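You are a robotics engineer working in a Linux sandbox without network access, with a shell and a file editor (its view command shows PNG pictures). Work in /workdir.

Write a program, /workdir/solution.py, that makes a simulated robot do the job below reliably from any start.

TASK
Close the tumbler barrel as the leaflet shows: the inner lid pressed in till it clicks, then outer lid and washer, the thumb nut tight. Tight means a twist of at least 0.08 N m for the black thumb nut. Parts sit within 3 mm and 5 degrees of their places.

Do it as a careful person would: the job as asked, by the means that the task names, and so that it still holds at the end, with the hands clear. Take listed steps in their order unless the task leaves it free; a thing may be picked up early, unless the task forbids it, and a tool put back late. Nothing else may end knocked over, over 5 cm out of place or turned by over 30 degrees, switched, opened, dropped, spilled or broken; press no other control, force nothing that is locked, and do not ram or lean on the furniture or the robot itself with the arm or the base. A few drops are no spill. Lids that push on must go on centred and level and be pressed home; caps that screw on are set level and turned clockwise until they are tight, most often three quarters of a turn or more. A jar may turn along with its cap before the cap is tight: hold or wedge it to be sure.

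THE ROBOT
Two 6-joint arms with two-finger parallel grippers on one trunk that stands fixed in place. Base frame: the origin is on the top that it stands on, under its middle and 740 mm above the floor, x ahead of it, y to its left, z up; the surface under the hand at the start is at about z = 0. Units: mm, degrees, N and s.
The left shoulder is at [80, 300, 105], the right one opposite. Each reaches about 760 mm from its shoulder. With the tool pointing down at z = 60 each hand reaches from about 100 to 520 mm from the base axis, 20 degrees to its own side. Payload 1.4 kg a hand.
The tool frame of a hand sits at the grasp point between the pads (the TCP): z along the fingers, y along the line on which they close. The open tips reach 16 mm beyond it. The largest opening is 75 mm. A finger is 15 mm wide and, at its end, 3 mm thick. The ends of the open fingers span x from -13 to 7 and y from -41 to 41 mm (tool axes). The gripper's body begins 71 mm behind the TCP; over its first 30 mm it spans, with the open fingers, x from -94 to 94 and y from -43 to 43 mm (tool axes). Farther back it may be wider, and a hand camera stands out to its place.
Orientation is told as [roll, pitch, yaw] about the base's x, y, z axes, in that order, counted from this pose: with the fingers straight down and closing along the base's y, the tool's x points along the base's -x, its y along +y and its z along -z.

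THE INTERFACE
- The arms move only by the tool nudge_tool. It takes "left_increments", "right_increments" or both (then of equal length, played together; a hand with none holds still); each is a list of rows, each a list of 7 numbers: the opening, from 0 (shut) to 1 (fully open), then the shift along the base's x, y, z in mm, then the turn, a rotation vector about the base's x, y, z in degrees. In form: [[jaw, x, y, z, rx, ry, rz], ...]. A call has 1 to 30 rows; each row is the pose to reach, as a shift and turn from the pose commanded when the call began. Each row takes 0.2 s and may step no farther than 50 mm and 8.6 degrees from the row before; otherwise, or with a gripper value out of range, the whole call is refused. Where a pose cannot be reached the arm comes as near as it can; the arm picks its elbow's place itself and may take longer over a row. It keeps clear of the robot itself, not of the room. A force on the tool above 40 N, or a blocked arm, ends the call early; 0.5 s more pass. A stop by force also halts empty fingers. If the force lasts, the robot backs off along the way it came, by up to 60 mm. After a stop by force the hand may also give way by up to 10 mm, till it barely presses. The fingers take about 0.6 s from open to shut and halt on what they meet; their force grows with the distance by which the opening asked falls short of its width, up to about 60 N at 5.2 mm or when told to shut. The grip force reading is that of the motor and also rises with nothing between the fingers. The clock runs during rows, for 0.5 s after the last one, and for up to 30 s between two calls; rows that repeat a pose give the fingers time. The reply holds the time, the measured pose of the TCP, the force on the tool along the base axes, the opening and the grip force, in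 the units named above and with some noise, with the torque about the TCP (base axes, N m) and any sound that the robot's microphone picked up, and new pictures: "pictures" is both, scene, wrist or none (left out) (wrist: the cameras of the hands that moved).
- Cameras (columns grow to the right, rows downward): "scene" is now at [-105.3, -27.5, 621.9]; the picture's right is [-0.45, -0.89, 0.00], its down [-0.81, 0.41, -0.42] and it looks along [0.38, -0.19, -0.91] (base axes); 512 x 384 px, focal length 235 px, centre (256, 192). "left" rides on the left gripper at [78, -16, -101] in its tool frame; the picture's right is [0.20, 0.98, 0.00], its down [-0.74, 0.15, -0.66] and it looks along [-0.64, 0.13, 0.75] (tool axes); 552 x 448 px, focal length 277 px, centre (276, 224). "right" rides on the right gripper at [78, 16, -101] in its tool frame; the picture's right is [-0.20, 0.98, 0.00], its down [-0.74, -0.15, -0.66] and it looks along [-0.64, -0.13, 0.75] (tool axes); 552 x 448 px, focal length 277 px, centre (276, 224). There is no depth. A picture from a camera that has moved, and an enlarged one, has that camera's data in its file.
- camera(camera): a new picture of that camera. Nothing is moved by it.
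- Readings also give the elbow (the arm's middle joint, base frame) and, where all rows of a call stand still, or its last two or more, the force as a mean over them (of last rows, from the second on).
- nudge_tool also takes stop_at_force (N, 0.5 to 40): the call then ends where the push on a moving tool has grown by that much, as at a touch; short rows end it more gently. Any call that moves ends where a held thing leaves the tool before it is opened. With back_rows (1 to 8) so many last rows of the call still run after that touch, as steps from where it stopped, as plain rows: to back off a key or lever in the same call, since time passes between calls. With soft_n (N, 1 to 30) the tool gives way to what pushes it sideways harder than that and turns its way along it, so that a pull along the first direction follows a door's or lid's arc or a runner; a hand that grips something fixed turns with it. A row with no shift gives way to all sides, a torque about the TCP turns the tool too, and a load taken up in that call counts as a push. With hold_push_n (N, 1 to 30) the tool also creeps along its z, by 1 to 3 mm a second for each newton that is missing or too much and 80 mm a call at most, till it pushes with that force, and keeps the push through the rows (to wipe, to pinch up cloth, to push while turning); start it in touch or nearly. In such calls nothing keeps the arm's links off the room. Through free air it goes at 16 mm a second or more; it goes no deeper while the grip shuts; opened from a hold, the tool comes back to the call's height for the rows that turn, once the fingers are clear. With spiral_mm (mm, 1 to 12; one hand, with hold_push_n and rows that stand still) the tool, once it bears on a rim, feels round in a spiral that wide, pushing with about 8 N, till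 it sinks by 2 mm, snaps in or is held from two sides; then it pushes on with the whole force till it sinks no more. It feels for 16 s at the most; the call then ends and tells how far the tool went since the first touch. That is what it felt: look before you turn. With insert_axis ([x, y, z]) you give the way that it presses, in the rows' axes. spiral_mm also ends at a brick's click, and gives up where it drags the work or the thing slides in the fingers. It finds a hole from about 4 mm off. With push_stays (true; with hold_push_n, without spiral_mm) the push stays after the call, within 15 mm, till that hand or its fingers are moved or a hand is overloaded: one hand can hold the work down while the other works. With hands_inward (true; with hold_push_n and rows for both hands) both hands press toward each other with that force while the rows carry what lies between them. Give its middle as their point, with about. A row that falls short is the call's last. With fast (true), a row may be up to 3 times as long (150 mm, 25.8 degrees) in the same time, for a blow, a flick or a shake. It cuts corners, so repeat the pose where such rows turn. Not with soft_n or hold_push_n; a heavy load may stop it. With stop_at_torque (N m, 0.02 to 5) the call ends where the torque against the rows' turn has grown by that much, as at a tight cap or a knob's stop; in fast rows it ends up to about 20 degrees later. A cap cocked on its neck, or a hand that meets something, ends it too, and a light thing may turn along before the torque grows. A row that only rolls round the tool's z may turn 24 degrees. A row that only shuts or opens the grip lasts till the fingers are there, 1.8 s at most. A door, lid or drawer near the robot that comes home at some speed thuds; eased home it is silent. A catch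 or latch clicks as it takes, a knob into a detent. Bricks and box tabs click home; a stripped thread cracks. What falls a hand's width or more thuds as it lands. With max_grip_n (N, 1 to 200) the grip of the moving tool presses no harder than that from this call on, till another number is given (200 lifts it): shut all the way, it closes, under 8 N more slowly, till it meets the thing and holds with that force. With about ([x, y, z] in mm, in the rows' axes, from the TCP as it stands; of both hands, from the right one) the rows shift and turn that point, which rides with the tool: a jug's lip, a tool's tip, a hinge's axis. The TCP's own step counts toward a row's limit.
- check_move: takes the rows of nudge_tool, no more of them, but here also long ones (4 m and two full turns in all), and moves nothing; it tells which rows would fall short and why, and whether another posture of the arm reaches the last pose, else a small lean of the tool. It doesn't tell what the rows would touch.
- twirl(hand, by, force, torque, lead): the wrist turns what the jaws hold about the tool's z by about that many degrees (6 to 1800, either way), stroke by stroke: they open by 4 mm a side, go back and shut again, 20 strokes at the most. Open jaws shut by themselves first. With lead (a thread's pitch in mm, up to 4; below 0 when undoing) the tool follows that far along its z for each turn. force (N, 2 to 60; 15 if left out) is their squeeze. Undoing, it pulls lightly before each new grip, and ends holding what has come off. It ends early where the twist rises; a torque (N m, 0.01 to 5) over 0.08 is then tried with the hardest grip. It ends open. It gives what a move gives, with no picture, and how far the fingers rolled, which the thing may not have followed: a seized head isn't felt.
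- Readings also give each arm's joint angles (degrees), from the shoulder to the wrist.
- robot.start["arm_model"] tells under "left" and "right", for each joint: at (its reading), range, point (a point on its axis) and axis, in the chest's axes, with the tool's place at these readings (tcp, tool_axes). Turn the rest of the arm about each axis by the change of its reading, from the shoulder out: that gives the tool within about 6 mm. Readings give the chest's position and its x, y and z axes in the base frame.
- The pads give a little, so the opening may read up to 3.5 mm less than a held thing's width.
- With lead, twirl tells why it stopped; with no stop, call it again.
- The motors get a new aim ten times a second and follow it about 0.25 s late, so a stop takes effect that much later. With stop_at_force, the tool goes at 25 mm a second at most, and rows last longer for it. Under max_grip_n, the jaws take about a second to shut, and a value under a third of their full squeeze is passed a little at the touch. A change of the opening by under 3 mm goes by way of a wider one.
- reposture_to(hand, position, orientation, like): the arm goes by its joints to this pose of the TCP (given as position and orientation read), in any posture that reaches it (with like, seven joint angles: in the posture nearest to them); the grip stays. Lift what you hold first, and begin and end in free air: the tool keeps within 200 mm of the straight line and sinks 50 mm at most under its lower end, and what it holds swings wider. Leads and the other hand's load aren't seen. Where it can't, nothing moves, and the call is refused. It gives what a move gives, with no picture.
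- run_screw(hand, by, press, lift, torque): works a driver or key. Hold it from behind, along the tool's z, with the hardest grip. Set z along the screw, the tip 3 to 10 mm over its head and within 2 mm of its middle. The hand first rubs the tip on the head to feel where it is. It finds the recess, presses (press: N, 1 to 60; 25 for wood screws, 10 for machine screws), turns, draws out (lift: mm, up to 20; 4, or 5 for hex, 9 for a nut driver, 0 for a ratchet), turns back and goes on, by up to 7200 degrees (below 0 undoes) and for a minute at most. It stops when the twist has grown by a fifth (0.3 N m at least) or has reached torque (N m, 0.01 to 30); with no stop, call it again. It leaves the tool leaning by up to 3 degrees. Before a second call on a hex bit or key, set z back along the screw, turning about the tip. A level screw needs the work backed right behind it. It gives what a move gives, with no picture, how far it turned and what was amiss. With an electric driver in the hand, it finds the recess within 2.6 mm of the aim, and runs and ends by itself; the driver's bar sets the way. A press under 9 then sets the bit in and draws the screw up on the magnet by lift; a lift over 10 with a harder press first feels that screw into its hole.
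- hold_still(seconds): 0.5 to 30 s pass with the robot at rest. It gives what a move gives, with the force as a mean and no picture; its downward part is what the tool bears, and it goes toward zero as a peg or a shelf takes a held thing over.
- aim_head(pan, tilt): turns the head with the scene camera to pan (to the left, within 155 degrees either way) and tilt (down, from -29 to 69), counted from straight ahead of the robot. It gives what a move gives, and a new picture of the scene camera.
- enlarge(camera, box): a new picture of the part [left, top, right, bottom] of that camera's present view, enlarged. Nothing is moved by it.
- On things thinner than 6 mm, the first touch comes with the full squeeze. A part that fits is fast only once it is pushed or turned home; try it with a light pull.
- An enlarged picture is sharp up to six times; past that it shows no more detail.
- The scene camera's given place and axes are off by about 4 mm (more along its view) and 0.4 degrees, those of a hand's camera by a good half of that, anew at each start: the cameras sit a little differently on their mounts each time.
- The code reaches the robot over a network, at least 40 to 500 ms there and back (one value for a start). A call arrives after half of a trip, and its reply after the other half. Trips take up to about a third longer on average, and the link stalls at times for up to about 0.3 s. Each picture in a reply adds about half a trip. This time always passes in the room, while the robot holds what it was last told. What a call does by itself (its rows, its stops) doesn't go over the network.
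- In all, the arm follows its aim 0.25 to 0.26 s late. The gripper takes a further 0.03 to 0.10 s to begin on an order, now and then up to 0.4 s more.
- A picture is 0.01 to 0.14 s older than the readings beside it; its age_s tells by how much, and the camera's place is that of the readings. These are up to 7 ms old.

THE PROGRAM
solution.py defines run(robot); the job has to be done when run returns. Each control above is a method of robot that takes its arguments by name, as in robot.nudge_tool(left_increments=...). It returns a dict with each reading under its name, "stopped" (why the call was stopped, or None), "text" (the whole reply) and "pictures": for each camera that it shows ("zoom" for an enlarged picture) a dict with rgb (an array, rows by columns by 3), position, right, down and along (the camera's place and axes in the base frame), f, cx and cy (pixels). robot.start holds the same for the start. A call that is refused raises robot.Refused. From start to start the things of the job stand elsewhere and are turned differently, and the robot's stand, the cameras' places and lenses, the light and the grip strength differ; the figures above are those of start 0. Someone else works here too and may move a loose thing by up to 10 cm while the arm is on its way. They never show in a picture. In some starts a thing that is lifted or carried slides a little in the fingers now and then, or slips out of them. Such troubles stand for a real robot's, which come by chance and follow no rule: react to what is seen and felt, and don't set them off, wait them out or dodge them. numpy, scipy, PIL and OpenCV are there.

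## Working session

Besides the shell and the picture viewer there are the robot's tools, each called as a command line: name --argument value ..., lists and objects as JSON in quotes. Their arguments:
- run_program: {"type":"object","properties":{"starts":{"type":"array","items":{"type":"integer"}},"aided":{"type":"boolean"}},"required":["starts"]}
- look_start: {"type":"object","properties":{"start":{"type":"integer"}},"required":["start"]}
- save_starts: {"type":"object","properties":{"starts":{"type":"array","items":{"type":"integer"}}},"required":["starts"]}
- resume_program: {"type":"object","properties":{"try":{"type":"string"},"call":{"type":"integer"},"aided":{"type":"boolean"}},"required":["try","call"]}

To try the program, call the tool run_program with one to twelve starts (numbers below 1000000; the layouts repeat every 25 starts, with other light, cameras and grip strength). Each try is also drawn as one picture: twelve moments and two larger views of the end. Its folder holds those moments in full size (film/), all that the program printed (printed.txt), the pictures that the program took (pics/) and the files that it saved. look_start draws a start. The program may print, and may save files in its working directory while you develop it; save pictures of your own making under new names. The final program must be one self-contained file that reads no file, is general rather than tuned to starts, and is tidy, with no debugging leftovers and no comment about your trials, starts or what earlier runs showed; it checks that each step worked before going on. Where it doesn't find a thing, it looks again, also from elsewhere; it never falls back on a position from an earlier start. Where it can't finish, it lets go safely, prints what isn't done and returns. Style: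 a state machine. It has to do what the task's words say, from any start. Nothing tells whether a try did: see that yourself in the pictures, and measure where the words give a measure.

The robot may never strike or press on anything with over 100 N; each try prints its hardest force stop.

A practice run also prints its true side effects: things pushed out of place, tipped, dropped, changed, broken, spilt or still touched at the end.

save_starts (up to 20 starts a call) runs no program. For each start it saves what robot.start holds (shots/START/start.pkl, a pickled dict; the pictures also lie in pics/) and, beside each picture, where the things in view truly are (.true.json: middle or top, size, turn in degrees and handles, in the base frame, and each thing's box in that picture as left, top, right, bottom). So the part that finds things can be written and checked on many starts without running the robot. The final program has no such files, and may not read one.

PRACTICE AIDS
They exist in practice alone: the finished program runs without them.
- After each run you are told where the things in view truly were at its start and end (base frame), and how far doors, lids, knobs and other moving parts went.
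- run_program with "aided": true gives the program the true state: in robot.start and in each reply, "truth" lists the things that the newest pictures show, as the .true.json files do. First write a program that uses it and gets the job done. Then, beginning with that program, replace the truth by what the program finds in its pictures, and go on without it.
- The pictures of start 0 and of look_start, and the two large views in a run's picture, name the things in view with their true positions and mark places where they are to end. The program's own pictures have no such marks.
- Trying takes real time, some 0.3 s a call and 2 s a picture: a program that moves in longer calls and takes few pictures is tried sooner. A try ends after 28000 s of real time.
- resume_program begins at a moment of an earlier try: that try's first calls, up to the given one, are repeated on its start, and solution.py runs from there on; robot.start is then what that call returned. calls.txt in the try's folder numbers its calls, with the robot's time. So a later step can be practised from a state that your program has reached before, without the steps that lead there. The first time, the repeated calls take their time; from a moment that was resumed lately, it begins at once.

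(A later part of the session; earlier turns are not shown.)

```bash
cd /workdir; cat src/i_job.py
```

```text
# ---------------------------------------------------------------- the job

STEPS = {INNER: "the inner lid pressed in", OUTER: "the outer lid put on", WASHER: "the washer put on",
         NUT: "the thumb nut tightened"}
HOVER = {INNER: 100.0, OUTER: 124.0, WASHER: 128.0, NUT: 126.0}     # of the part's foot, for the last look
TRIES = ((0, 0), (1.6, 0), (-1.6, 0), (0, 1.6), (0, -1.6))          # where to feel for the way in, tool x and y
HEAD_POSES = ((-15, 60), (-40, 52), (10, 66))
TILTS = (0, 12, -12, 20, -20, 28, 36)
MOST_TROUBLES = 8                       # in one step
TIGHT = 0.14                            # N m
NUT_PUSH, NUT_GRIP = 8.0, 20.0


class Job:
    """A state machine. Each state is a method that does one step, checks it, and gives the next state."""

    def __init__(self, robot):
        self.robot, self.room = robot, Room()
        self.hands = [Hand(robot, side, self.room) for side in ARM_AXIS]
        self.hand = self.hands[1]
        self.todo = list(STEPS)
        self.tilt, self.yaw, self.aside, self.line = 0, 0.0, None, None
        self.dropped = self.threaded = False
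        self.troubles = 0

    @property
    def part(self):
        return self.todo[0]

    def seat(self, shape=None):
        barrel = self.room.parts[self.room.barrel]
        return Sighting(barrel.at(SEAT[shape or self.part]), barrel.axis)

    def run(self, state):
        while state is not None:
            try:
                state = state()
            except (Trouble, self.robot.Refused) as trouble:
                print(f"Trouble: {trouble}")
                self.troubles += 1
                state = (self.recover if self.troubles < MOST_TROUBLES else
                         self.give_up if self.troubles < MOST_TROUBLES + 3 else None)
        print("Not done: " + ", ".join(STEPS[part] for part in self.todo) if self.todo else "The barrel is closed.")

    # -- finding things

    def head_views(self, pan, tilt):
        """The head camera's whole picture, and a sharp one of the work area."""
        whole = self.robot.aim_head(pan=pan, tilt=tilt)["pictures"]["scene"]
        view = View(whole)
        pixels = np.clip(view.project(grid([-70, 300, 660], [-550, 340], [0])), 0, view.size)
        tile = np.ceil((np.ptp(pixels, axis=0) / view.size).max() * view.size[0] / 8) * np.array([4, 3])
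        corner = np.clip(np.rint((pixels.min(0) + pixels.max(0)) / 2 - tile), 0, view.size - 2 * tile)
        boxes = [[int(x) for x in (*(corner + tile * k), *(corner + tile * (k + 1)))] for k in grid([0, 1], [0, 1])]
        return view, stitch(whole, [self.robot.enlarge(camera="scene", box=box)["pictures"]["zoom"] for box in boxes])

    def hide_robot(self, view):
        self.room.block_fixtures(view)
        for hand in self.hands:
            view.block(balls=np.column_stack(hand.balls(hand.joints)))
        return view

    def wanted(self):
        """What should be on the table, the large things first."""
        held = self.part if self.hand.load is not None or self.threaded else None
        return [self.room.barrel] + [part for part in (INNER, OUTER, NUT, WASHER) if part in self.todo and part is not held]

    def missing(self):
        return [shape for shape in self.wanted() if shape not in self.room.parts]

    def spot_parts(self, view, shapes, closer):
        """Finds the parts in a picture of the table. `closer` gives a second opinion on a doubtful one."""
        room = self.room
        for shape in self.wanted():
            if shape in shapes:
                for pose in [p for p in candidates(view, shape) if room.to_fixtures(p.at(10)) > 0][:3]:
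                    if pose.support < 0.72 or pose.seen < 0.8:
                        pose = closer(shape, pose)
                    pose, old = room.rested(shape, pose, view.pos), room.parts.get(shape)
                    if pose.support > GOOD_FIT and pose.seen > 0.5 and not room.often_missed(shape, pose):
                        if old is None or norm(old.foot - pose.foot) > 12:
                            room.put(shape, pose, 3.0)
                        break
            if shape in room.parts:
                view.block(np.concatenate([circle(room.parts[shape], r + 2, z) for r, top in shape.bulk for z in (0, top)]))

    def survey(self):
        """With both arms drawn back, the head looks for everything on the table."""
        room = self.room
        if room.leaflet is None:
            reply = self.robot.aim_head(pan=20 - 10 * self.troubles, tilt=55) if self.troubles else self.robot.start
            room.leaflet = find_leaflet(View(reply["pictures"]["scene"]))
        if room.leaflet is None:
            raise Trouble("the leaflet is not seen")
        for hand in self.hands:
            hand.park()

        def closer(shape, pose):
            box = whole.box(pose.at(shape.shoulder / 2), shape.radius + 35)
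            if box is None:
                return pose
            close = self.hide_robot(View(self.robot.enlarge(camera="scene", box=box)["pictures"]["zoom"]))
            return locate(close, shape, pose, 25, 20 if shape.grip else 0.3, 8)

        shapes = [shape for shape in self.wanted() if shape not in room.parts or not room.on_barrel(room.parts[shape])]
        for pan, tilt in HEAD_POSES:
            whole, view = self.head_views(pan, tilt)
            self.hide_robot(view)
            if room.board is None:
                room.board = find_board(view)
            self.spot_parts(view, shapes, closer)
            shapes = self.missing()
            if not shapes and room.board is not None:
                break
        if room.board is None:
            raise Trouble("the board is not seen")
        return self.proceed

    def proceed(self):
        if self.room.barrel in self.missing() or self.part in self.missing():
            return self.sweep
        return self.screw if self.threaded else self.carry if self.hand.load is not None else self.choose

    def sweep(self):
        """What the head does not see, the hands' cameras look for all over the table."""
        room = self.room
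        for hand in [self.hand] + [hand for hand in self.hands if hand is not self.hand and self.hand.load is None]:
            self.use(hand)
            for x, y in grid([40, 230, 420], [-450, -280, -110, 60, 230]):
                joints = hand.viewpoint(OUTER, Sighting([x, y, 0]), lowest=120)
                if joints is not None:
                    hand.travel(joints)
                    view = hand.overview()
                    room.block_fixtures(view)
                    self.spot_parts(view, self.missing(), lambda shape, pose: hand.find(shape, pose, 10))
                    if self.proceed() != self.sweep:
                        return self.proceed
        raise Trouble(f"the {self.missing()[0].name} is nowhere to be seen")

    def search_barrel(self):
        """Looks whether a part that has left the fingers lies on the barrel."""
        hand, room, shape = self.hand, self.room, self.part
        self.dropped = False
        hand.set_opening(FULL_OPENING)
        joints = hand.viewpoint(room.barrel, room.parts[room.barrel], lowest=60)
        if joints is not None:
            hand.travel(joints)
            barrel = room.parts[room.barrel]
            for height, spread in ((SEAT[shape], 6), (ENTRY[shape], 8), (82, 45)):
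                pose = hand.find(shape, Sighting(barrel.at(height)), spread, 20)
                if pose.support > GOOD_FIT and pose.seen > 0.55 and room.on_barrel(pose):
                    room.put(shape, pose)
                    return self.choose
        return self.survey

    # -- bringing a part to the barrel

    def use(self, hand):
        if hand is not self.hand:
            self.hand.park()
            self.hand = hand
        if not hand.ready and hand.load is None:
            hand.get_bearings()

    def hold_for(self, pose, tilt):
        return nominal_hold(self.part, tilt, flat=not self.room.on_rib(pose))

    def take_merit(self, hand, pose, tilt):
        ignore = (self.room.barrel,) if self.room.on_barrel(pose) else ()
        return hand.best_yaw(self.part, self.hold_for(pose, tilt), pose, [0, self.part.grip.rise], ignore)

    def fit_merits(self, hand, held):
        """The merit of each yaw for putting the part on the barrel."""
        rises = [0, HOVER[self.part] - SEAT[self.part]]
        merits = hand.rate_stances(self.part, held, self.seat(), YAWS, rises, (self.room.barrel,))
        if self.part is NUT:
            merits = np.min([np.roll(merits, k) for k in range(-4, 5)], 0)
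        return merits

    def choose(self):
        """Chooses the hand and its lean. A part that no hand can both take upright and fit is first set aside."""
        shape, pose = self.part, self.room.parts[self.part]
        fits = {hand: self.fit_merits(hand, nominal_hold(shape)).max() + 10 * hand.ready for hand in self.hands}
        takes = {(hand, tilt): self.take_merit(hand, pose, tilt)[1] + 10 * hand.ready - 0.5 * abs(tilt)
                 for hand in self.hands for tilt in TILTS}
        hand = max(self.hands, key=lambda h: fits[h] + takes[h, 0])
        self.tilt, self.aside = 0, None
        if not np.isfinite(fits[hand] + takes[hand, 0]):
            fitter, (hand, self.tilt) = max(fits, key=fits.get), max(takes, key=takes.get)
            if not np.isfinite(fits[fitter] + takes[hand, self.tilt]):
                self.room.forget(shape)
                raise Trouble(f"the {shape.name} cannot be brought to the barrel")
            self.aside = self.spot_for(hand, self.hold_for(pose, self.tilt), fitter)
        if not hand.ready:
            self.use(hand)
            return self.choose
        self.use(hand)
        return self.pick

    def spot_for(self, hand, held, fitter):
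        """A free place where one hand can set the part down and the other, or the same, take it upright."""
        def merit(spot):
            return (hand.best_yaw(self.part, held, spot, [0, 35])[1] + self.take_merit(fitter, spot, 0)[1]
                    - 0.02 * norm(spot.foot - self.seat().foot) + spot.foot[2])

        spots = [Sighting(spot) for spot in self.room.free_spots(self.part)
                 if 160 < norm(spot - ARM_AXIS[fitter.side]) < 480 and 160 < norm(spot - ARM_AXIS[hand.side]) < 540]
        spot = max(spots[::len(spots) // 60 + 1], key=merit, default=None)
        if spot is None or not np.isfinite(merit(spot)):
            raise Trouble(f"there is no place to set the {self.part.name} down")
        return spot

    def pick(self):
        hand, room, shape = self.hand, self.room, self.part
        hand.set_opening(shape.grip.width + PLAY)
        pose = room.parts[shape]
        hold, (yaw, _) = self.hold_for(pose, self.tilt), self.take_merit(hand, pose, self.tilt)
        axes, tcp = stance(hold, pose, yaw)
        hand.travel(hand.joints_for(axes, tcp + pose.axis * shape.grip.rise))
        for height, spread in ((14, 15), (4, 4)):
            before, pose = pose, hand.sight(shape, spread)
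            if pose is None:
                room.forget(shape)
                raise Trouble(f"the {shape.name} is not where it was")
            if norm(pose.foot - before.foot) > 12 or angle(pose.axis, before.axis) > 8:
                return self.choose
            axes, tcp = stance(hold, pose, yaw)
            hand.move(axes, tcp + pose.axis * height, 0.25 * height)
        if hand.lower(axes, tcp, pose.axis) > 4.5:
            raise Trouble(f"the fingers do not get down beside the {shape.name}")
        hand.ease()
        held = pose.within(*hand.pose())
        if not hand.grip(shape):
            raise Trouble(f"the fingers missed the {shape.name}")
        hand.load = shape, held
        del room.parts[shape]
        hand.rise(max(STUD_TOP + 10 - pose.foot[2], 20) if room.on_barrel(pose) else 35)
        hand.check_load()
        return self.carry

    def set_aside(self):
        hand, shape = self.hand, self.part
        spot, self.aside = self.aside, None
        yaw, _ = hand.best_yaw(shape, hand.load[1], spot, [0, 35])
        hand.travel(hand.joints_for(*stance(hand.load[1], Sighting(spot.at(35)), yaw)))
        axes, tcp = stance(hand.check_load(), spot, yaw)
        hand.move(axes, tcp + UP * 10, 2)
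        hand.lower(axes, tcp - UP * 8, UP)
        self.room.put(shape, hand.release())
        hand.rise(shape.grip.rise)
        return self.choose if self.troubles < MOST_TROUBLES else self.give_up

    def carry(self):
        """Takes the part to where the barrel is seen beside it, and then over the barrel."""
        hand, room, shape = self.hand, self.room, self.part
        for look_first in (True, False):
            held = hand.load[1]
            merits = self.fit_merits(hand, held)
            if self.aside is None and not np.isfinite(merits.max()):
                self.aside = self.spot_for(hand, held, max(self.hands, key=lambda h: self.fit_merits(h, nominal_hold(shape)).max()))
            if self.aside is not None:
                return self.set_aside
            self.yaw, seat = YAWS[merits.argmax()], self.seat()
            axes, tcp = stance(held, Sighting(seat.at(HOVER[shape] - SEAT[shape]), seat.axis), self.yaw)
            hover = hand.joints_for(axes, tcp - axes[:, 0] * (12 if shape in (WASHER, NUT) else 0))
            beside = hand.viewpoint(room.barrel, room.parts[room.barrel], near=hover) if look_first else None
            hand.travel(hover if beside is None else beside)
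            hand.check_load()
            if beside is not None and hand.sight(room.barrel, 15) is None:
                del room.parts[room.barrel]
                raise Trouble("the barrel is not where it was")
        return self.insert

    def aim(self):
        """The held part's seat, from a last look past it: at the stud's tip where that shows, else at the barrel."""
        hand, shape, stack = self.hand, self.part, self.room.barrel
        barrel = self.room.parts[stack]
        small = shape in (WASHER, NUT)
        pose = hand.find(stack, barrel, 3, *((2, 10) if small else (0.1, 0.1)))
        if pose.support < 0.4 or norm(pose.at(80) - barrel.at(80)) > 8:
            raise Trouble("the barrel is not under the hand")
        top = pose.at(80) + barrel.axis * (STUD_TOP - 80)
        if small:
            tip = hand.find(STUD_TIP, Sighting(top, barrel.axis), 2.5, 0.1, 0.01)
            top = tip.foot if tip.support > GOOD_FIT else top
        return Sighting(top - barrel.axis * (STUD_TOP - SEAT[shape]), barrel.axis)

    def insert(self):
        """Lowers the part into the barrel or over the stud. If it meets an edge, it is lifted and tried a bit aside."""
        hand, shape = self.hand, self.part
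        seat, entry = self.aim(), ENTRY[shape] - SEAT[shape]
        up, hand.heard = seat.axis, hand.heard if shape is not INNER else ""
        for aside in TRIES:
            axes, tcp = stance(hand.load[1], seat, self.yaw)
            tcp = tcp + axes[:, :2] @ aside
            if norm(np.cross(hand.pose()[1] - tcp, up)) > 6:
                hand.move(axes, tcp + up * (HOVER[shape] - SEAT[shape] - 3), 2)
            hand.move(axes, tcp + up * (entry + 4), 0.5)
            hand.lower(axes, tcp + up * (entry - 8), up)
            hand.sink(axes, tcp, up, 9 if shape is INNER else 5.5)
            left = (hand.check_load().moved(*hand.pose()).foot - seat.foot) @ up
            if left < entry - 5 or shape is INNER and "snap" in hand.heard:
                self.line = axes, tcp
                return self.press if shape is INNER else self.screw if shape is NUT else self.let_go
            hand.ease()
            hand.rise(entry + 5 - left, up)
        raise Trouble(f"the {shape.name} does not go in")

    def snap_in(self):
        """Presses ever harder on the inner lid, or on its stud, till it clicks."""
        hand, up = self.hand, self.seat().axis
        for force in range(11, 36, 3):
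            if hand.heard.rfind("snap") > hand.heard.rfind("pop"):
                break
            hand.push(-up * force, self.line)
        return hand.heard.rfind("snap") > hand.heard.rfind("pop")

    def press(self):
        if not self.snap_in():
            self.hand.release()
            self.dropped = True
            raise Trouble("the inner lid does not click")
        return self.let_go

    def let_go(self):
        if self.hand.load is not None:
            self.hand.release()
        self.hand.rise(142 - self.hand.pose()[1][2])
        return self.inspect

    def inspect(self):
        """Looks whether the part sits where it belongs."""
        hand, room, shape = self.hand, self.room, self.part
        seat = self.seat()
        after = {INNER: WITH_INNER, OUTER: WITH_OUTER, WASHER: WITH_OUTER, NUT: CLOSED}[shape]
        barrel = hand.find(after, room.parts[room.barrel], 6)
        pose = hand.find(shape, Sighting(barrel.at(SEAT[shape]), seat.axis), 5)
        sideways = norm(np.cross(pose.foot - barrel.at(SEAT[shape]), seat.axis))
        if (pose.support < GOOD_FIT or sideways > 3.5 or abs((pose.foot - seat.foot) @ seat.axis) > 5
                or angle(pose.axis, seat.axis) > 7):
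            self.dropped, self.threaded = True, False
            raise Trouble(f"the {shape.name} does not sit where it belongs")
        room.rebuild(after)
        self.todo.pop(0)
        self.threaded, self.troubles = False, 0
        return self.finish if not self.todo else self.choose if self.part in room.parts else self.survey

    # -- the nut

    def screw(self):
        """Turns the nut clockwise, stroke by stroke and pressing on it, till it resists twice in a row."""
        hand, hold, up = self.hand, nominal_hold(NUT), self.seat().axis
        nut = Sighting(hand.release().foot, up)
        self.threaded, resisted = True, False
        for _ in range(30):
            yaw = yaw_of(hold, nut, hand.pose()[0])
            first, last = free_arc(hand.rate_stances(NUT, hold, nut, YAWS, [0, 5], (self.room.barrel,)), yaw)
            if resisted:
                first = min(first, max(yaw, last + 50))
                last = first - 50
            hand.wheel(hold, nut, yaw, first)
            seen = hand.find(NUT, nut, 3, 1, 3)
            nut = Sighting(seen.at(9) - up * 9 if seen.support > GOOD_FIT else nut.foot, up)
            self.line = stance(hold, nut, first)
            hand.move(*self.line, 0.6)
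            if not hand.grip(NUT, NUT_GRIP):
                raise Trouble("the fingers missed the nut")
            if hand.heard.rfind("pop") > hand.heard.rfind("snap"):
                hand.grip(NUT)
                self.snap_in()
            hand.push(-up * NUT_PUSH, self.line)
            stopped = hand.wheel(hold, nut, first, last, 2.0 if resisted else 8.0, NUT_PUSH, stop_at_torque=TIGHT)
            turned = wrap(first - yaw_of(hold, nut, hand.pose()[0]) - 90) + 90
            hand.ease()
            hand.set_opening(NUT.grip.width + 12)
            if stopped and resisted and turned < 25:
                return self.let_go
            resisted = bool(stopped)
        raise Trouble("the nut does not get tight")

    # -- endings

    def finish(self):
        for hand in self.hands:
            hand.park()

    def recover(self):
        """Gets the hand into free air, and takes stock of what it holds."""
        hand = self.hand
        hand.ease()
        if hand.load is not None and not hand.holds(hand.load[0]):
            hand.load, self.dropped = None, True
        if hand.load is None and hand.opening < 1:
            hand.set_opening(float(hand.read("grip_width")) + PLAY)
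        if hand.clearance(hand.joints) < 15:
            hand.rise(45)
        return self.search_barrel if self.dropped and self.room.barrel in self.room.parts else self.survey

    def give_up(self):
        """Sets down what is in the hand, and draws the arms back."""
        self.recover()
        if self.hand.load is not None:
            self.aside = self.spot_for(self.hand, self.hand.load[1], self.hand)
            return self.set_aside
        return self.finish


def free_arc(merits, yaw):
    """The ends of the run of workable yaws around the given one: the anticlockwise end first."""
    def end(way):
        steps = yaw + way * np.arange(0, 240, 6.0)
        good = merits[np.rint((wrap(steps) + 180) / 6).astype(int) % len(merits)] > 15
        return steps[max(np.r_[good, False].argmin() - 1, 0)]

    first, last = end(1), end(-1)
    spare = max(first - last - 180, 0) / 2
    return first - spare, last + spare


def run(robot):
    job = Job(robot)
    job.run(job.survey)
```

```bash
cd /workdir; cat src/h_hand.py
```

```text
# ---------------------------------------------------------------- a hand with its camera

EYE_AXES = {"right": Rotation.from_matrix([[-0.203, 0.9792, 0], [-0.7386, -0.1531, -0.6566],
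                                           [-0.6429, -0.1332, 0.7543]]).as_matrix()}
EYE_AXES["left"] = EYE_AXES["right"] * [[-1, 1, -1], [1, -1, 1], [1, -1, 1]]
EYE_PLACE = {"right": np.array([78.25, 16.2, -100.05]), "left": np.array([78.25, -16.2, -100.05])}
# The finger on the side of +y, from its pad: corners of its body, and edges (from, to, outward) that the camera sees.
FINGER = np.array([(x, y, z) for z, back, thick in ((15, -6, 2.5), (-1, -19, 5.5), (-25, -36, 10), (-62, -80, 17))
                   for x in (back, 6.5) for y in (0, thick)], float)
FINGER_EDGES = np.array([[(-18.4, 0, -1), (-8.8, 0, 10), (-1, -1, 1)], [(-4, 0, 14.9), (4, 0, 14.9), (0, 0, 1)],
                         [(6.5, 7.94, -15), (6.5, 3.56, 8), (0, 1, 0)]])
GOOD_FIT = 0.55
YAWS = np.arange(-180, 180, 6.0)
PLAY = 20.0                             # how much wider than a part the fingers open


class Hand(Arm):
    """An arm that looks at things with its own camera, and learns the errors of its readings from that."""

    def __init__(self, robot, side, room):
        super().__init__(robot, side, room)
        self.eye = EYE_PLACE[side].copy()
        self.lens = View(robot.start["pictures"][side])
        self.lens.pos, self.lens.axes = EYE_PLACE[side], EYE_AXES[side]
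        self.marks = []
        self.ready = False

    def both_fingers(self, points):
        points = points + [0, float(self.read("grip_width")) / 2, 0]
        return points, points * [1, -1, 1]

    def snap(self, point, radius):
        """An enlarged picture of a ball, all in the tool frame, and the joints at which it was taken."""
        box = self.lens.box(point + EYE_PLACE[self.side] - self.eye, radius)
        if box is None:
            return None, None
        view = View(self.robot.enlarge(camera=self.side, box=box)["pictures"]["zoom"])
        axes = view.axes.T @ EYE_AXES[self.side]
        joints = inverse(self.side, axes, view.pos - axes @ EYE_PLACE[self.side])
        view.pos, view.axes = self.eye, EYE_AXES[self.side]
        return view, joints

    def find_eye(self):
        """Measures where the camera sits on the hand, from the edges of the open fingers."""
        view, _ = self.snap(np.array([-5.0, 0.0, 0.0]), 50)
        view.pos = EYE_PLACE[self.side]
        begin, end, outward = (np.repeat(FINGER_EDGES[:, k], 12, 0) for k in range(3))
        points = begin + (end - begin) * np.tile(np.linspace(0, 1, 12), 3)[:, None]
        points, ahead, outside = (np.vstack(self.both_fingers(points + 0.01 * way)) for way in (0, end - begin, outward))
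        scale, kinds = view.scale(points[0]), np.full(len(points), "dark")
        for span in (7, 6, 5, 4, 3, 2, 1.5, 1, 1):
            pixels = view.project(points)
            normals = (view.project(ahead) - pixels)[:, ::-1] * [1, -1]
            normals *= (np.sign((normals * (view.project(outside) - pixels)).sum(1)) / np.hypot(*normals.T))[:, None]
            offset, strength = find_edges(view, pixels, normals, kinds, span * scale)
            jacobian = np.stack([((view.project(points - 0.01 * e) - pixels) * normals).sum(1) for e in np.eye(3)], 1)
            jacobian, offset, change = jacobian * 100 / scale, offset / scale, np.zeros(3)
            for width in (1, 0.5, 0.3, 0.2):
                w = np.clip(strength / 0.2, 0, 1) / (1 + ((offset - jacobian @ change) / (width * span)) ** 2) ** 2
                change = np.linalg.solve((jacobian.T * w) @ jacobian + 0.01 * np.eye(3), (jacobian.T * w) @ offset)
            view.pos = view.pos + change
        if w.mean() > 0.4 and norm(view.pos - EYE_PLACE[self.side]) < 12:
            self.eye = view.pos
            return True
        return False

    def learn_errors(self):
        """Fits the errors of the readings, so that each part is seen at one place from everywhere."""
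        joints, points, directions, doubts = (np.array([mark[k] for mark in self.marks]) for k in range(4))
        stays = [mark[4] for mark in self.marks]
        groups = [(stay, np.array([s is stay for s in stays])) for stay in dict.fromkeys(stays)]

        def misfit(x):
            axes, tcp = self.pose(joints, USUAL_ERRORS + x * ERROR_SIZES)
            seen = np.hstack([tcp + np.einsum("nij,nj->ni", axes, points),
                              np.degrees(np.einsum("nij,nj->ni", axes[:, :2], directions))])
            parts = [x]
            for stay, rows in groups:
                values = np.vstack([seen[rows], stay.values])
                spread = np.vstack([doubts[rows], stay.doubts])
                parts.append(((values - np.average(values, 0, spread ** -2.0)) / spread).ravel())
            return np.concatenate(parts)

        first = (self.errors - USUAL_ERRORS) / ERROR_SIZES
        self.errors = USUAL_ERRORS + least_squares(misfit, first, loss="soft_l1", f_scale=2).x * ERROR_SIZES

    def hide_hand(self, view, spare=None):
        for finger in self.both_fingers(FINGER):
            view.block(finger)
        if self.load is not None and self.load[0] is not spare:
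            load, held = self.load
            view.block(np.concatenate([circle(held, load.radius + 0.7, z) for z in (0, load.shoulder)]))

    def look(self, shape, guess, spread, tilt_doubt=10.0, height_doubt=30.0, rises=(0.0,)):
        """Finds a part near the guess. Gives it in the tool frame, with the joints of that moment."""
        local = guess.within(*self.pose())
        view, joints = self.snap(local.at(shape.shoulder * 0.6), np.hypot(shape.radius, shape.shoulder * 0.4) + spread + 2)
        if view is None:
            return Sighting(local.foot, local.axis), self.joints
        self.hide_hand(view, shape)
        return locate(view, shape, local, spread, tilt_doubt, height_doubt, rises), joints

    def find(self, shape, guess, *doubts):
        """Like look, but gives the part in the base frame."""
        seen, joints = self.look(shape, guess, *doubts)
        return seen.moved(*self.pose(joints))

    def sight(self, shape, spread):
        """Looks at a part where the room has it, and notes what is seen. Gives the sighting, or None."""
        room = self.room
        guess, stay = room.parts[shape], room.stays[shape]
        rises = (0.0,) if spread < 12 else (-spread / 2, 0.0, spread / 2)
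        seen, joints = self.look(shape, guess, spread, 10 if stay.level or shape is WASHER else 20, 30, rises)
        if seen.support < GOOD_FIT or seen.seen < 0.55:
            return None
        pose = seen.moved(*self.pose(joints))
        if shape is WASHER:
            if stay.level:
                line = pose.at(1) - Sighting(self.eye).moved(*self.pose(joints)).foot
                pose = Sighting(pose.at(1) - UP + line * (guess.foot[2] + 1 - pose.at(1)[2]) / line[2], UP, pose.support)
            room.parts[shape] = pose
            return pose
        if self.ready and norm(pose.at(shape.shoulder) - guess.at(shape.shoulder)) > 10:
            room.put(shape, pose)
        point = seen.at(shape.shoulder)
        off, lean = norm(point - self.eye) * (0.002 + 0.03 / shape.radius), 0.2 + 20 / shape.radius
        self.marks.append((joints, point, seen.axis, [off, off, off, lean, lean], room.stays[shape]))
        self.learn_errors()
        pose = room.parts[shape] = seen.moved(*self.pose(joints))
        if room.stays[shape].level and angle(pose.axis, UP) < 4:
            pose = room.parts[shape] = Sighting(pose.at(shape.shoulder) - UP * shape.shoulder, UP, pose.support)
        return pose

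    def in_view(self, joints, shape, pose):
        """Whether the camera would have a free view of a part, for one or many sets of joints."""
        axes, tcp = self.pose(joints)
        rim = np.concatenate([circle(pose, shape.radius, z, 6) for z in (0, shape.shoulder)])
        local = np.einsum("...ji,...kj->...ki", axes, rim - tcp[..., None, :])
        pixels = self.lens.project(local)
        free = self.lens.shows(pixels, 12).all(-1) & (np.linalg.norm(local - self.eye, axis=-1).max(-1) < 380)
        rays = local - self.eye
        rays /= np.linalg.norm(rays, axis=-1, keepdims=True)
        screens = [(np.array([x, y * (self.opening / 2 + 3), z]), r)
                   for x, z, r in ((0, 10, 6), (-8, -5, 13), (-20, -30, 24)) for y in (1, -1)]
        if self.load is not None:
            screens.append((self.load[1].at(self.load[0].shoulder), self.load[0].radius))
        hidden = np.any([np.linalg.norm(np.cross(rays, p - self.eye), axis=-1) < r for p, r in screens], 0)
        eye, top = (tcp + axes @ self.eye)[..., None, :], pose.at(shape.shoulder + 3)
        line = top + (eye - top) * np.linspace(0.1, 0.8, 8)[:, None]
        steep = (eye - top)[..., 0, :] @ pose.axis > 0.7 * np.linalg.norm(eye - top, axis=-1)[..., 0]
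        ignore = (shape, *(s for s, p in self.room.parts.items() if norm((p.foot - pose.foot)[:2]) < 8))
        return free & steep & (hidden.mean(-1) < 0.2) & (self.room.to_things(line, ignore).min(-1) > 0.6 * shape.radius)

    def overview(self):
        """The camera's whole picture in the base frame, with the fingers and the load hidden."""
        view = View(self.robot.camera(camera=self.side)["pictures"][self.side])
        view.pos, view.axes = self.eye, EYE_AXES[self.side]
        self.hide_hand(view)
        view.block(grid([-90, 5], [-45, 45], [-62, -80]))
        axes, tcp = self.pose()
        view.pos, view.axes = tcp + axes @ view.pos, view.axes @ axes.T
        return view

    def viewpoint(self, shape, pose, near=None, unlike=(), lowest=30):
        """Joints from which a part is well seen, near the given ones or unlike some others; None if there are none."""
        chance = np.random.default_rng(len(self.marks))
        count = 5000
        axes = (spin(2, chance.uniform(-180, 180, count)) @ spin(1, chance.uniform(-40, 8, count) * chance.random(count))
                @ spin(0, chance.normal(0, 5, count)) @ DOWN)
        sideways = 30 if self.load is None else 40 + 1.6 * self.load[0].radius
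        local = chance.uniform([-50, -sideways, lowest], [25, sideways, 190], (count, 3))
        joints = self.joints_for(axes, pose.at(shape.shoulder) - np.einsum("nij,nj->ni", axes, local))
        fits = joint_room(joints) > 2
        joints, local = joints[fits], local[fits]
        if len(joints):
            fits = self.in_view(joints, shape, pose)
            joints, local = joints[fits], local[fits]
        if not len(joints):
            return None
        gap = self.clearance(joints)
        cost = 0.25 * np.linalg.norm(local, axis=1) + 4 * np.maximum(self.margin - gap, 0)
        cost += np.linalg.norm((joints - (self.joints if near is None else near)) * [1, 1, 1, 1, 1, 0.5], axis=1) * (
            0.1 if near is None else 1.0)
        if len(unlike):
            apart = np.linalg.norm((joints[:, None] - np.array(unlike)) * [1, 0.5, 0.5, 1, 1, 1], axis=2).min(1)
            cost -= np.minimum(apart, 90)
        cost[gap < 0.7 * self.margin] = np.inf
        return joints[cost.argmin()] if np.isfinite(cost.min()) else None

    def get_bearings(self):
        """Learns the camera's place and the arm's errors by looking at the large parts from several sides."""
        self.set_opening(FULL_OPENING)
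        eye_known, visited, good = self.find_eye(), [], 0
        large = [shape for shape in (self.room.barrel, INNER, OUTER) if shape in self.room.parts]
        large.sort(key=lambda shape: abs(norm(self.room.parts[shape].foot - ARM_AXIS[self.side]) - 280))
        for shape in large * 3:
            joints = self.viewpoint(shape, self.room.parts[shape], unlike=visited)
            if joints is None:
                continue
            self.travel(joints)
            visited.append(joints)
            eye_known = eye_known or self.find_eye()
            others = [s for s in large if s is not shape and self.in_view(self.joints, s, self.room.parts[s])]
            sighted = [self.sight(s, 15 if len(self.marks) > 1 else 45) for s in [shape] + others[:1] if eye_known]
            good += any(sighted)
            self.margin = (40.0, 30.0, 22.0, 18.0)[good]
            if good == 3:
                self.ready = True
                return
        raise Trouble(f"the {self.side} hand's camera does not find the parts")

    # -- taking and placing

    def rate_stances(self, shape, held, target, yaws, rises, ignore=()):
        """Merit of bringing a part, held like that, to the target at each yaw; -inf where it cannot be done."""
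        axes, tcp = stance(held, target, yaws)
        joints = self.joints_for(axes, tcp + np.multiply.outer(rises, target.axis)[:, None])
        opening = shape.grip.width + PLAY
        room = joint_room(joints).min(0)
        gap = self.clearance(joints, (shape, *ignore), opening, ground=False).min(0)
        tips = np.vstack([(FINGER[:8] + [0, y / 2, 0]) * [1, side, 1] for side in (1, -1) for y in (opening, shape.grip.width)])
        ground = self.room.to_ground(tcp[:, None] + tips @ axes.transpose(0, 2, 1)).min(1)
        merit = (np.minimum(room, 12) + np.minimum(gap, 25) + 4 * np.minimum(ground, 3)
                 - 0.04 * np.abs(joints[0, :, 5]) - 0.1 * np.abs(joints[0, :, 4]))
        return np.where((room > 0) & (gap > 1) & (ground > 0.2), merit, -np.inf)

    def best_yaw(self, shape, held, target, rises, ignore=()):
        """The best yaw for a stance and its merit."""
        merits = self.rate_stances(shape, held, target, YAWS, rises, ignore)
        if shape is WASHER and self.room.on_rib(target):
            askew = np.abs(wrap(2 * (YAWS + 90 - self.room.board[2])) / 2)
            merits = np.where(askew < 25, merits - 0.6 * askew, -np.inf)
        return YAWS[merits.argmax()], merits.max()

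    def wheel(self, held, target, start, end, pace=8.0, force=0.0, **options):
        """Turns the tool about a part's axis from one yaw to another, pushing down the axis all the way."""
        yaws = np.r_[np.linspace(start, end, int(abs(end - start) / pace) + 2)[1:], end]
        joints = self.leading(self.joints_for(*stance(held, target, yaws)), -target.axis * force)
        return self.play(self.steps_to(joints, self.aim), **options)

    def grip(self, shape, force=None):
        """Shuts the fingers; tells whether they hold something as wide as the part's grip."""
        self.set_opening(0.0, max_grip_n=force or shape.grip.force)
        return self.holds(shape)

    def release(self):
        """Takes the push off the load and opens the fingers; gives where the load is left."""
        self.ease()
        (shape, held), self.load = self.load, None
        pose = held.moved(*self.pose())
        self.set_opening(shape.grip.width + 14)
        return pose

    def holds(self, shape):
        return -4.5 < self.read("grip_width") - shape.grip.width < 2.5

    def check_load(self, spread=4.0):
        """Measures how the part sits in the fingers."""
        shape, held = self.load
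        if self.holds(shape):
            seen, _ = self.look(shape, held.moved(*self.pose()), spread)
            if seen.support > GOOD_FIT:
                self.load = shape, seen
                return seen
        raise Trouble(f"the {shape.name} is not in the hand as it should be")


def nominal_hold(shape, tilt=0, flat=False):
    """A part in the tool frame, when the fingers take it while they lean outward by `tilt`.
    They cannot reach below a part that lies flat."""
    sin, cos = np.sin(np.radians(tilt)), np.cos(np.radians(tilt))
    axis = np.array([-sin, 0, -cos])
    tips = max(shape.grip.tips, 0.3) if flat else shape.grip.tips
    return Sighting(UP * (TIP - 4) - axis * (tips + 4 * cos + 5 * abs(sin)), axis)


def yaw_of(held, target, axes):
    """The yaw of the stance that is nearest to these tool axes."""
    about_up = swing(target.axis, UP) @ axes @ DOWN @ swing(UP, DOWN @ held.axis)
    return float(np.degrees(np.arctan2(about_up[1, 0], about_up[0, 0])))


def stance(held, target, yaw):
    """The tool's axes and TCP that put a part, held like that, at the target."""
    axes = swing(UP, target.axis) @ spin(2, yaw) @ swing(DOWN @ held.axis, UP) @ DOWN
    return axes, target.foot - axes @ held.foot
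```

```bash
cd /workdir; cat src/a_head.py src/c_shapes.py src/d_kin.py src/f_room.py
```

```text
from collections import namedtuple

import cv2
import numpy as np
from scipy.optimize import least_squares
from scipy.spatial.transform import Rotation

UP = np.array([0.0, 0.0, 1.0])
DOWN = np.diag([-1.0, 1.0, -1.0])       # tool axes with the fingers straight down


def unit(v):
    v = np.asarray(v, float)
    return v / max(np.linalg.norm(v), 1e-12)


def norm(v):
    return float(np.linalg.norm(v))


def turn(vector):
    """Rotation matrix of a rotation vector in degrees."""
    return Rotation.from_rotvec(np.radians(vector)).as_matrix()


def turn_vector(matrix):
    return np.degrees(Rotation.from_matrix(matrix).as_rotvec())


def angle(a, b):
    return float(np.degrees(np.arctan2(norm(np.cross(a, b)), np.dot(a, b))))


def swing(a, b):
    """The shortest rotation that takes direction a to direction b."""
    return turn(unit(np.cross(a, b)) * angle(a, b))


def across(axis):
    """Two unit vectors at right angles to the axis and to each other."""
    u = unit(np.cross([0.0, 1.0, 0.0] if abs(axis[1]) < 0.9 else [1.0, 0.0, 0.0], axis))
    return u, np.cross(axis, u)


def wrap(degrees):
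    return (degrees + 180.0) % 360.0 - 180.0



# ---------------------------------------------------------------- the parts

# How a part is taken: its width there, the height of the fingertips, of the approach above that, and the squeeze.
Grip = namedtuple("Grip", "width tips rise force")
INNER = Shape("inner lid", [(36.5, 7), (9, 18), (3, 44)],
              rings=[(33.25, 6.7, "all", "to red", 1), (36.55, 5.5, "far", "red", 0.7), (36.4, 0.9, "near", "red", 0.4),
                     (9, 6.6, "near", "dark", 0.6), (9, 17.4, "near", "bright", 0.6)],
              face=("steel", 14, 29, 7), solids=[(9, 7, 18), (3.7, 18, 44)], grip=Grip(18, 8.5, 55, 40))
OUTER = Shape("outer lid", [(45.5, 8), (14, 19)],
              rings=[(45.2, 7.7, "far", "rim", 1), (45.2, 7.9, "near", "rim", 1), (13.45, 18.9, "far", "rim", 0.4),
                     (13.5, 18.85, "near", "rim", 0.5), (3.95, 18.9, "all", "dark", 0.7)],
              face=("steel", 22, 41, 8), grip=Grip(28, 10, 40, 40))
WASHER = Shape("washer", [(10, 2)],
               rings=[(10, 1.5, "far", "brass", 1), (10, 0.55, "near", "brass", 1),
                      (3.25, 1.3, "near", "to brass", 0.7), (3.3, 0.7, "far", "to brass", 0.7)],
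               face=("brass", 5, 8, 2), grip=Grip(19.5, -2.0, 35, 25))
NUT = Shape("thumb nut", [(14.4, 14)],
            rings=[(14.1, 13.4, "far", "dark", 1), (14.1, 4.5, "near", "dark", 1), (3.35, 13.6, "all", "dark", 0.7)],
            face=("black", 5, 11, 14), sides=[(14.1, 6, 12.5, "dark", 0.5)], slack=1.0, grip=Grip(27.5, 4.5, 40, 40))
STUD_TIP = Shape("stud", [(2.1, 0)], rings=[(2.1, 0, "all", "rim", 1)], slack=0.3)
STUD_TOP = 112.0
# The height of each part's foot above the barrel's: where it belongs, and where it first meets the barrel or stud.
SEAT = {INNER: 68.0, OUTER: 74.0, WASHER: 93.0, NUT: 95.0}
ENTRY = {INNER: 80.0, OUTER: 106.0, WASHER: STUD_TOP, NUT: STUD_TOP}


def seated(shape, count):
    """The first rings of a part, at its seat on the barrel."""
    return [(r, z + SEAT[shape], *rest) for r, z, *rest in shape.rings[:count]]


BAND = [(42, 1.6, "near", "dark", 0.4), (42.35, 25.3, "near", "orange", 1), (42.15, 49.5, "near", "to orange", 1)]
MOUTH = [(42, 78.5, "far", "dark", 1)]
BARREL = Shape("barrel", [(42, 80)], BAND + MOUTH + [(32, 67.7, "far", "dark", 0.5), (37, 78.2, "far", "dark", 0.3)],
               sides=[(42, 54, 78, "dark", 1)])
WITH_INNER = Shape("barrel", [(42, 80), (9, 85), (3, STUD_TOP)], BAND + MOUTH + seated(INNER, 1),
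                   sides=BARREL.sides, solids=[(3.7, 85, STUD_TOP)])
WITH_OUTER = Shape("barrel", [(45.5, 82), (14, 95), (3, STUD_TOP)], BAND + seated(OUTER, 2), solids=[(45.5, 74, 82)])
CLOSED = Shape("barrel", [(45.5, 82), (14, STUD_TOP)], WITH_OUTER.rings, solids=WITH_OUTER.solids)
# The barrel as it stands before each part goes on.
BEFORE = {INNER: BARREL, OUTER: WITH_INNER, WASHER: WITH_OUTER, NUT: WITH_OUTER}

# ---------------------------------------------------------------- arm geometry

ARM_AXIS = {"left": np.array([60.0, 300.0, 0.0]), "right": np.array([60.0, -300.0, 0.0])}
SHOULDER = np.array([20.0, 0.0, 105.0])
UPPER_ARM, FOREARM, FOREARM_BEND, WRIST_LINK = 264.0, 252.25, 103.76, 74.0
WRIST_TO_TCP = np.array([44.0, 0.0, 166.3])
# Joints: bearing of the arm's plane, shoulder, elbow, wrist pitch, sideways lean, roll.
JOINT_LOW = np.array([-140.0, -60.0, 8.0, -85.0, -85.0, -116.0])
JOINT_HIGH = np.array([140.0, 112.0, 170.0, 87.0, 85.0, 116.0])


def spin(axis, degrees):
    """Rotation matrices about base axis 0, 1 or 2."""
    a = np.radians(np.asarray(degrees, float))
    i, j = (axis + 1) % 3, (axis + 2) % 3
    m = np.zeros(a.shape + (3, 3))
    m[..., axis, axis] = 1
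    m[..., i, i] = m[..., j, j] = np.cos(a)
    m[..., j, i], m[..., i, j] = np.sin(a), -np.sin(a)
    return m


def forward(side, joints):
    """Tool axes, TCP, and the shoulder, elbow and wrist points, for one or many sets of joints."""
    q = np.moveaxis(np.asarray(joints, float), -1, 0)
    plane = spin(2, q[0])
    shoulder = ARM_AXIS[side] + plane @ SHOULDER
    elbow = shoulder + (plane @ spin(1, q[1]))[..., 2] * UPPER_ARM
    wrist = elbow + (plane @ spin(1, q[1] + q[2] - FOREARM_BEND))[..., 0] * FOREARM
    link = plane @ spin(1, q[1] + q[2] + q[3] - 180)
    axes = link @ spin(0, q[4]) @ spin(2, q[5]) @ DOWN
    return axes, wrist - link[..., 2] * WRIST_LINK + axes @ WRIST_TO_TCP, (shoulder, elbow, wrist)


def inverse(side, axes, tcp):
    """Joints for one or many tool poses; NaN where the arm is too short."""
    centre = tcp - axes @ WRIST_TO_TCP - ARM_AXIS[side]
    bearing = np.degrees(np.arctan2(centre[..., 1], centre[..., 0]))
    m = spin(2, -bearing) @ axes @ DOWN
    pitch = np.arctan2(m[..., 0, 2], m[..., 2, 2])
    lean = -np.degrees(np.arcsin(np.clip(m[..., 1, 2], -1, 1)))
    roll = np.degrees(np.arctan2(m[..., 1, 0], m[..., 1, 1]))
    out = np.hypot(centre[..., 0], centre[..., 1]) + WRIST_LINK * np.sin(pitch) - SHOULDER[0]
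    up = centre[..., 2] + WRIST_LINK * np.cos(pitch) - SHOULDER[2]
    span = np.hypot(out, up)
    with np.errstate(invalid="ignore", divide="ignore"):
        shoulder = np.arctan2(out, up) - np.arccos((UPPER_ARM ** 2 + span ** 2 - FOREARM ** 2) / (2 * UPPER_ARM * span))
    rise = np.degrees(np.arctan2(up - UPPER_ARM * np.cos(shoulder), out - UPPER_ARM * np.sin(shoulder)))
    shoulder, arm = np.degrees(shoulder), FOREARM_BEND - rise
    return np.stack([bearing, shoulder, arm - shoulder, np.degrees(pitch) + 180 - arm, lean, roll], -1)


def joint_room(joints):
    """Degrees to the nearest joint limit; negative beyond it or out of reach."""
    return np.nan_to_num(np.minimum(joints - JOINT_LOW, JOINT_HIGH - joints).min(-1), nan=-99.0)


def hand_balls(side, opening):
    """Balls (x, y, z, radius) in the tool frame that cover the hand and its camera."""
    y, eye = opening / 2, 16 if side == "right" else -16
    finger = [(0, y + 2, 11, 5), (-2, y + 6, -6, 10), (-6, y + 12, -28, 16), (-10, y + 17, -52, 22),
              (-45, y + 17, -62, 22), (-70, y + 17, -66, 20), (-20, 25, -85, 25), (-68, 25, -85, 26)]
    body = [(-44, 0, -120, 36), (-44, 0, -165, 45), (-44, 0, -205, 45), (-80, 0, -110, 20),
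            (15, eye / 2, -125, 12), (45, eye, -115, 12), (82, eye, -104, 21)]
    return np.array(finger + [(x, -y, z, r) for x, y, z, r in finger] + body, float)


# ---------------------------------------------------------------- what stands in the way

POLE = (np.array([0.0, 0.0, 0.0]), np.array([-130.0, 0.0, 620.0]), 30.0)


def to_segment(points, a, b):
    along = np.clip(((points - a) * (b - a)).sum(-1) / ((b - a) ** 2).sum(-1), 0, 1)
    return np.linalg.norm(points - a - along[..., None] * (b - a), axis=-1)


def to_box(points, middle, half):
    over = np.abs(points - middle) - half
    return np.linalg.norm(np.maximum(over, 0), axis=-1) + np.minimum(over.max(-1), 0)


def to_post(points, foot, radius, top):
    """Distance to an upright cylinder."""
    out, up = np.hypot(points[..., 0] - foot[0], points[..., 1] - foot[1]) - radius, points[..., 2] - top
    return np.hypot(np.maximum(out, 0), np.maximum(up, 0)) + np.minimum(np.maximum(out, up), 0)


def own_frame(points, place):
    """Points in the frame of a thing at (x, y, yaw)."""
    return (points - place * [1, 1, 0]) @ spin(2, place[2])


class Stay:
    """What is known beforehand about a part for as long as it lies still: its place and lean, and their doubts."""

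    def __init__(self, shape, pose, doubt, level):
        self.level = level
        self.values = np.r_[pose.at(shape.shoulder), 0, 0]
        self.doubts = np.array([doubt, doubt, 0.4, 0.15, 0.15] if level else [doubt, doubt, 8, 30, 30])


class Room:
    """The things on the table, as far as they are known."""

    def __init__(self):
        self.leaflet = self.board = None
        self.parts, self.stays = {}, {}
        self.misses = []                # places where a part was taken to be, and was not
        self.barrel = BARREL            # its shape with what has been put on it

    def rebuild(self, shape):
        """Notes that a part has become one with the barrel."""
        self.parts[shape], self.stays[shape] = self.parts.pop(self.barrel), self.stays.pop(self.barrel)
        self.barrel = shape

    def forget(self, shape):
        self.misses.append((shape, self.parts.pop(shape).foot))

    def often_missed(self, shape, pose):
        return sum(missed is shape and norm(foot - pose.foot) < 15 for missed, foot in self.misses) > 1

    def on_barrel(self, pose):
        barrel = self.parts.get(self.barrel)
        return barrel is not None and pose.foot[2] > 50 and norm((pose.foot - barrel.foot)[:2]) < 55

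    def put(self, shape, pose, doubt=50.0):
        """Notes a new resting place of a part."""
        past = float(self.past_board(pose.foot))
        flat = past < -0.6 * shape.radius - 6 or past > shape.radius + 6
        on_rib = shape is WASHER and self.on_rib(pose)
        ground = RIB_TOP if on_rib else self.ground(pose.foot)
        level = on_rib or flat and angle(pose.axis, UP) < (25 if shape is WASHER else 5) and abs(pose.foot[2] - ground) < 6
        if level:
            pose = Sighting([*pose.at(shape.shoulder / 2)[:2], ground], UP, pose.support)
        self.parts[shape], self.stays[shape] = pose, Stay(shape, pose, doubt, level)

    def block_fixtures(self, view):
        """Hides the leaflet, the pole and the arms' feet in a picture."""
        if self.leaflet is not None:
            corners = [(x, y, z) for x in (-214, 214) for y, z in ((-98, 2), (55, 270), (98, 2))]
            view.block(laid_out(np.array(corners, float), self.leaflet[None])[0])
        view.block(balls=[(*(POLE[1] * t), 44 if t == 0 else 20) for t in np.linspace(0, 0.8, 40)])
        for axis in ARM_AXIS.values():
            view.block(axis + grid([-36, 36], [-98, 98], [4]), [(*axis[:2], z, 45) for z in (30, 70, 110)])

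    def to_leaflet(self, points):
        if self.leaflet is None:
            return np.full(points.shape[:-1], 1e3)
        x, y, z = np.moveaxis(own_frame(points, self.leaflet), -1, 0)
        section = np.max([0.5 * z - 0.866 * (y + 96.5), 0.988 * (y - 98) + 0.155 * z, z - 266], 0)
        return np.where(section > 0, np.hypot(section, np.maximum(np.abs(x) - 210, 0)),
                        np.maximum(section, np.abs(x) - 210))

    def past_board(self, points):
        """How far points lie outside the board's outline; negative inside."""
        if self.board is None:
            return np.full(np.shape(points)[:-1], 1e3)
        return to_box(own_frame(np.asarray(points), self.board)[..., :2], 0, BOARD_HALF)

    def ground(self, points):
        return np.where(self.past_board(points) < 0, BOARD_TOP, 0.0)

    def rested(self, shape, pose, eye):
        """Moves a sighting along the line of sight till the part rests on what is under it."""
        sight = pose.at(shape.shoulder) - eye
        for _ in range(2):
            under = np.concatenate([circle(pose, shape.radius * part, 0) for part in (0.3, 0.6, 0.9)])
            gap = np.sort(under[:, 2] - self.ground(under))[1]
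            if shape is WASHER and self.on_rib(pose):
                gap = pose.foot[2] - RIB_TOP
            pose = Sighting(pose.foot - sight * gap / sight[2], pose.axis, pose.support, pose.seen)
        return pose

    def on_rib(self, pose):
        return (self.board is not None and pose.foot[2] < 2 * RIB_TOP
                and norm(np.abs(own_frame(pose.foot, self.board)[:2]) - RIB_PLACE) < 20)

    def free_spots(self, shape):
        """Flat places between the things on the table where a part can be set down."""
        corners = [*ARM_AXIS.values(), *(part.foot for part in self.parts.values() if part.foot[2] < 50)]
        corners += list(laid_out(grid(*np.outer(BOARD_HALF, [-1, 1]), [0]), self.board[None])[0])
        table = cv2.convexHull(np.array(corners, np.float32)[:, :2].copy())
        spots = grid(*(np.arange(low, high, 25.0) for low, high in WORK_AREA.T), [0])
        spots[:, 2] = self.ground(spots)
        to_rib = np.linalg.norm(np.abs(own_frame(spots, self.board)[:, :2]) - RIB_PLACE, axis=1)
        free = (np.abs(self.past_board(spots)) > shape.radius + 10) & (self.to_things(spots, (shape,)) > shape.radius + 35)
        free &= (to_rib > shape.radius + 25) | (self.past_board(spots) > 0)
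        return [spot for spot in spots[free] if cv2.pointPolygonTest(table, (spot[0], spot[1]), True) > shape.radius]

    def to_ground(self, points):
        over_board = np.hypot(np.maximum(self.past_board(points), 0), np.maximum(points[..., 2] - BOARD_TOP, 0))
        return np.minimum(points[..., 2], over_board)

    def to_fixtures(self, points):
        distance = np.minimum(self.to_leaflet(points), to_segment(points, *POLE[:2]) - POLE[2])
        distance = np.minimum(distance, to_post(points, POLE[0], 48, 20))
        for axis in ARM_AXIS.values():
            distance = np.minimum(distance, to_post(points, axis, 45, 140))
            distance = np.minimum(distance, to_box(points, axis, [38, 100, 8]))
        return distance

    def to_things(self, points, ignore=()):
        distance = self.to_fixtures(points)
        for shape, part in self.parts.items():
            if shape not in ignore:
                for radius, top in shape.bulk:
                    rise = radius * np.hypot(*part.axis[:2])
                    distance = np.minimum(distance, to_post(points, part.at(top), radius, part.at(top)[2] + rise))
        return distance
```

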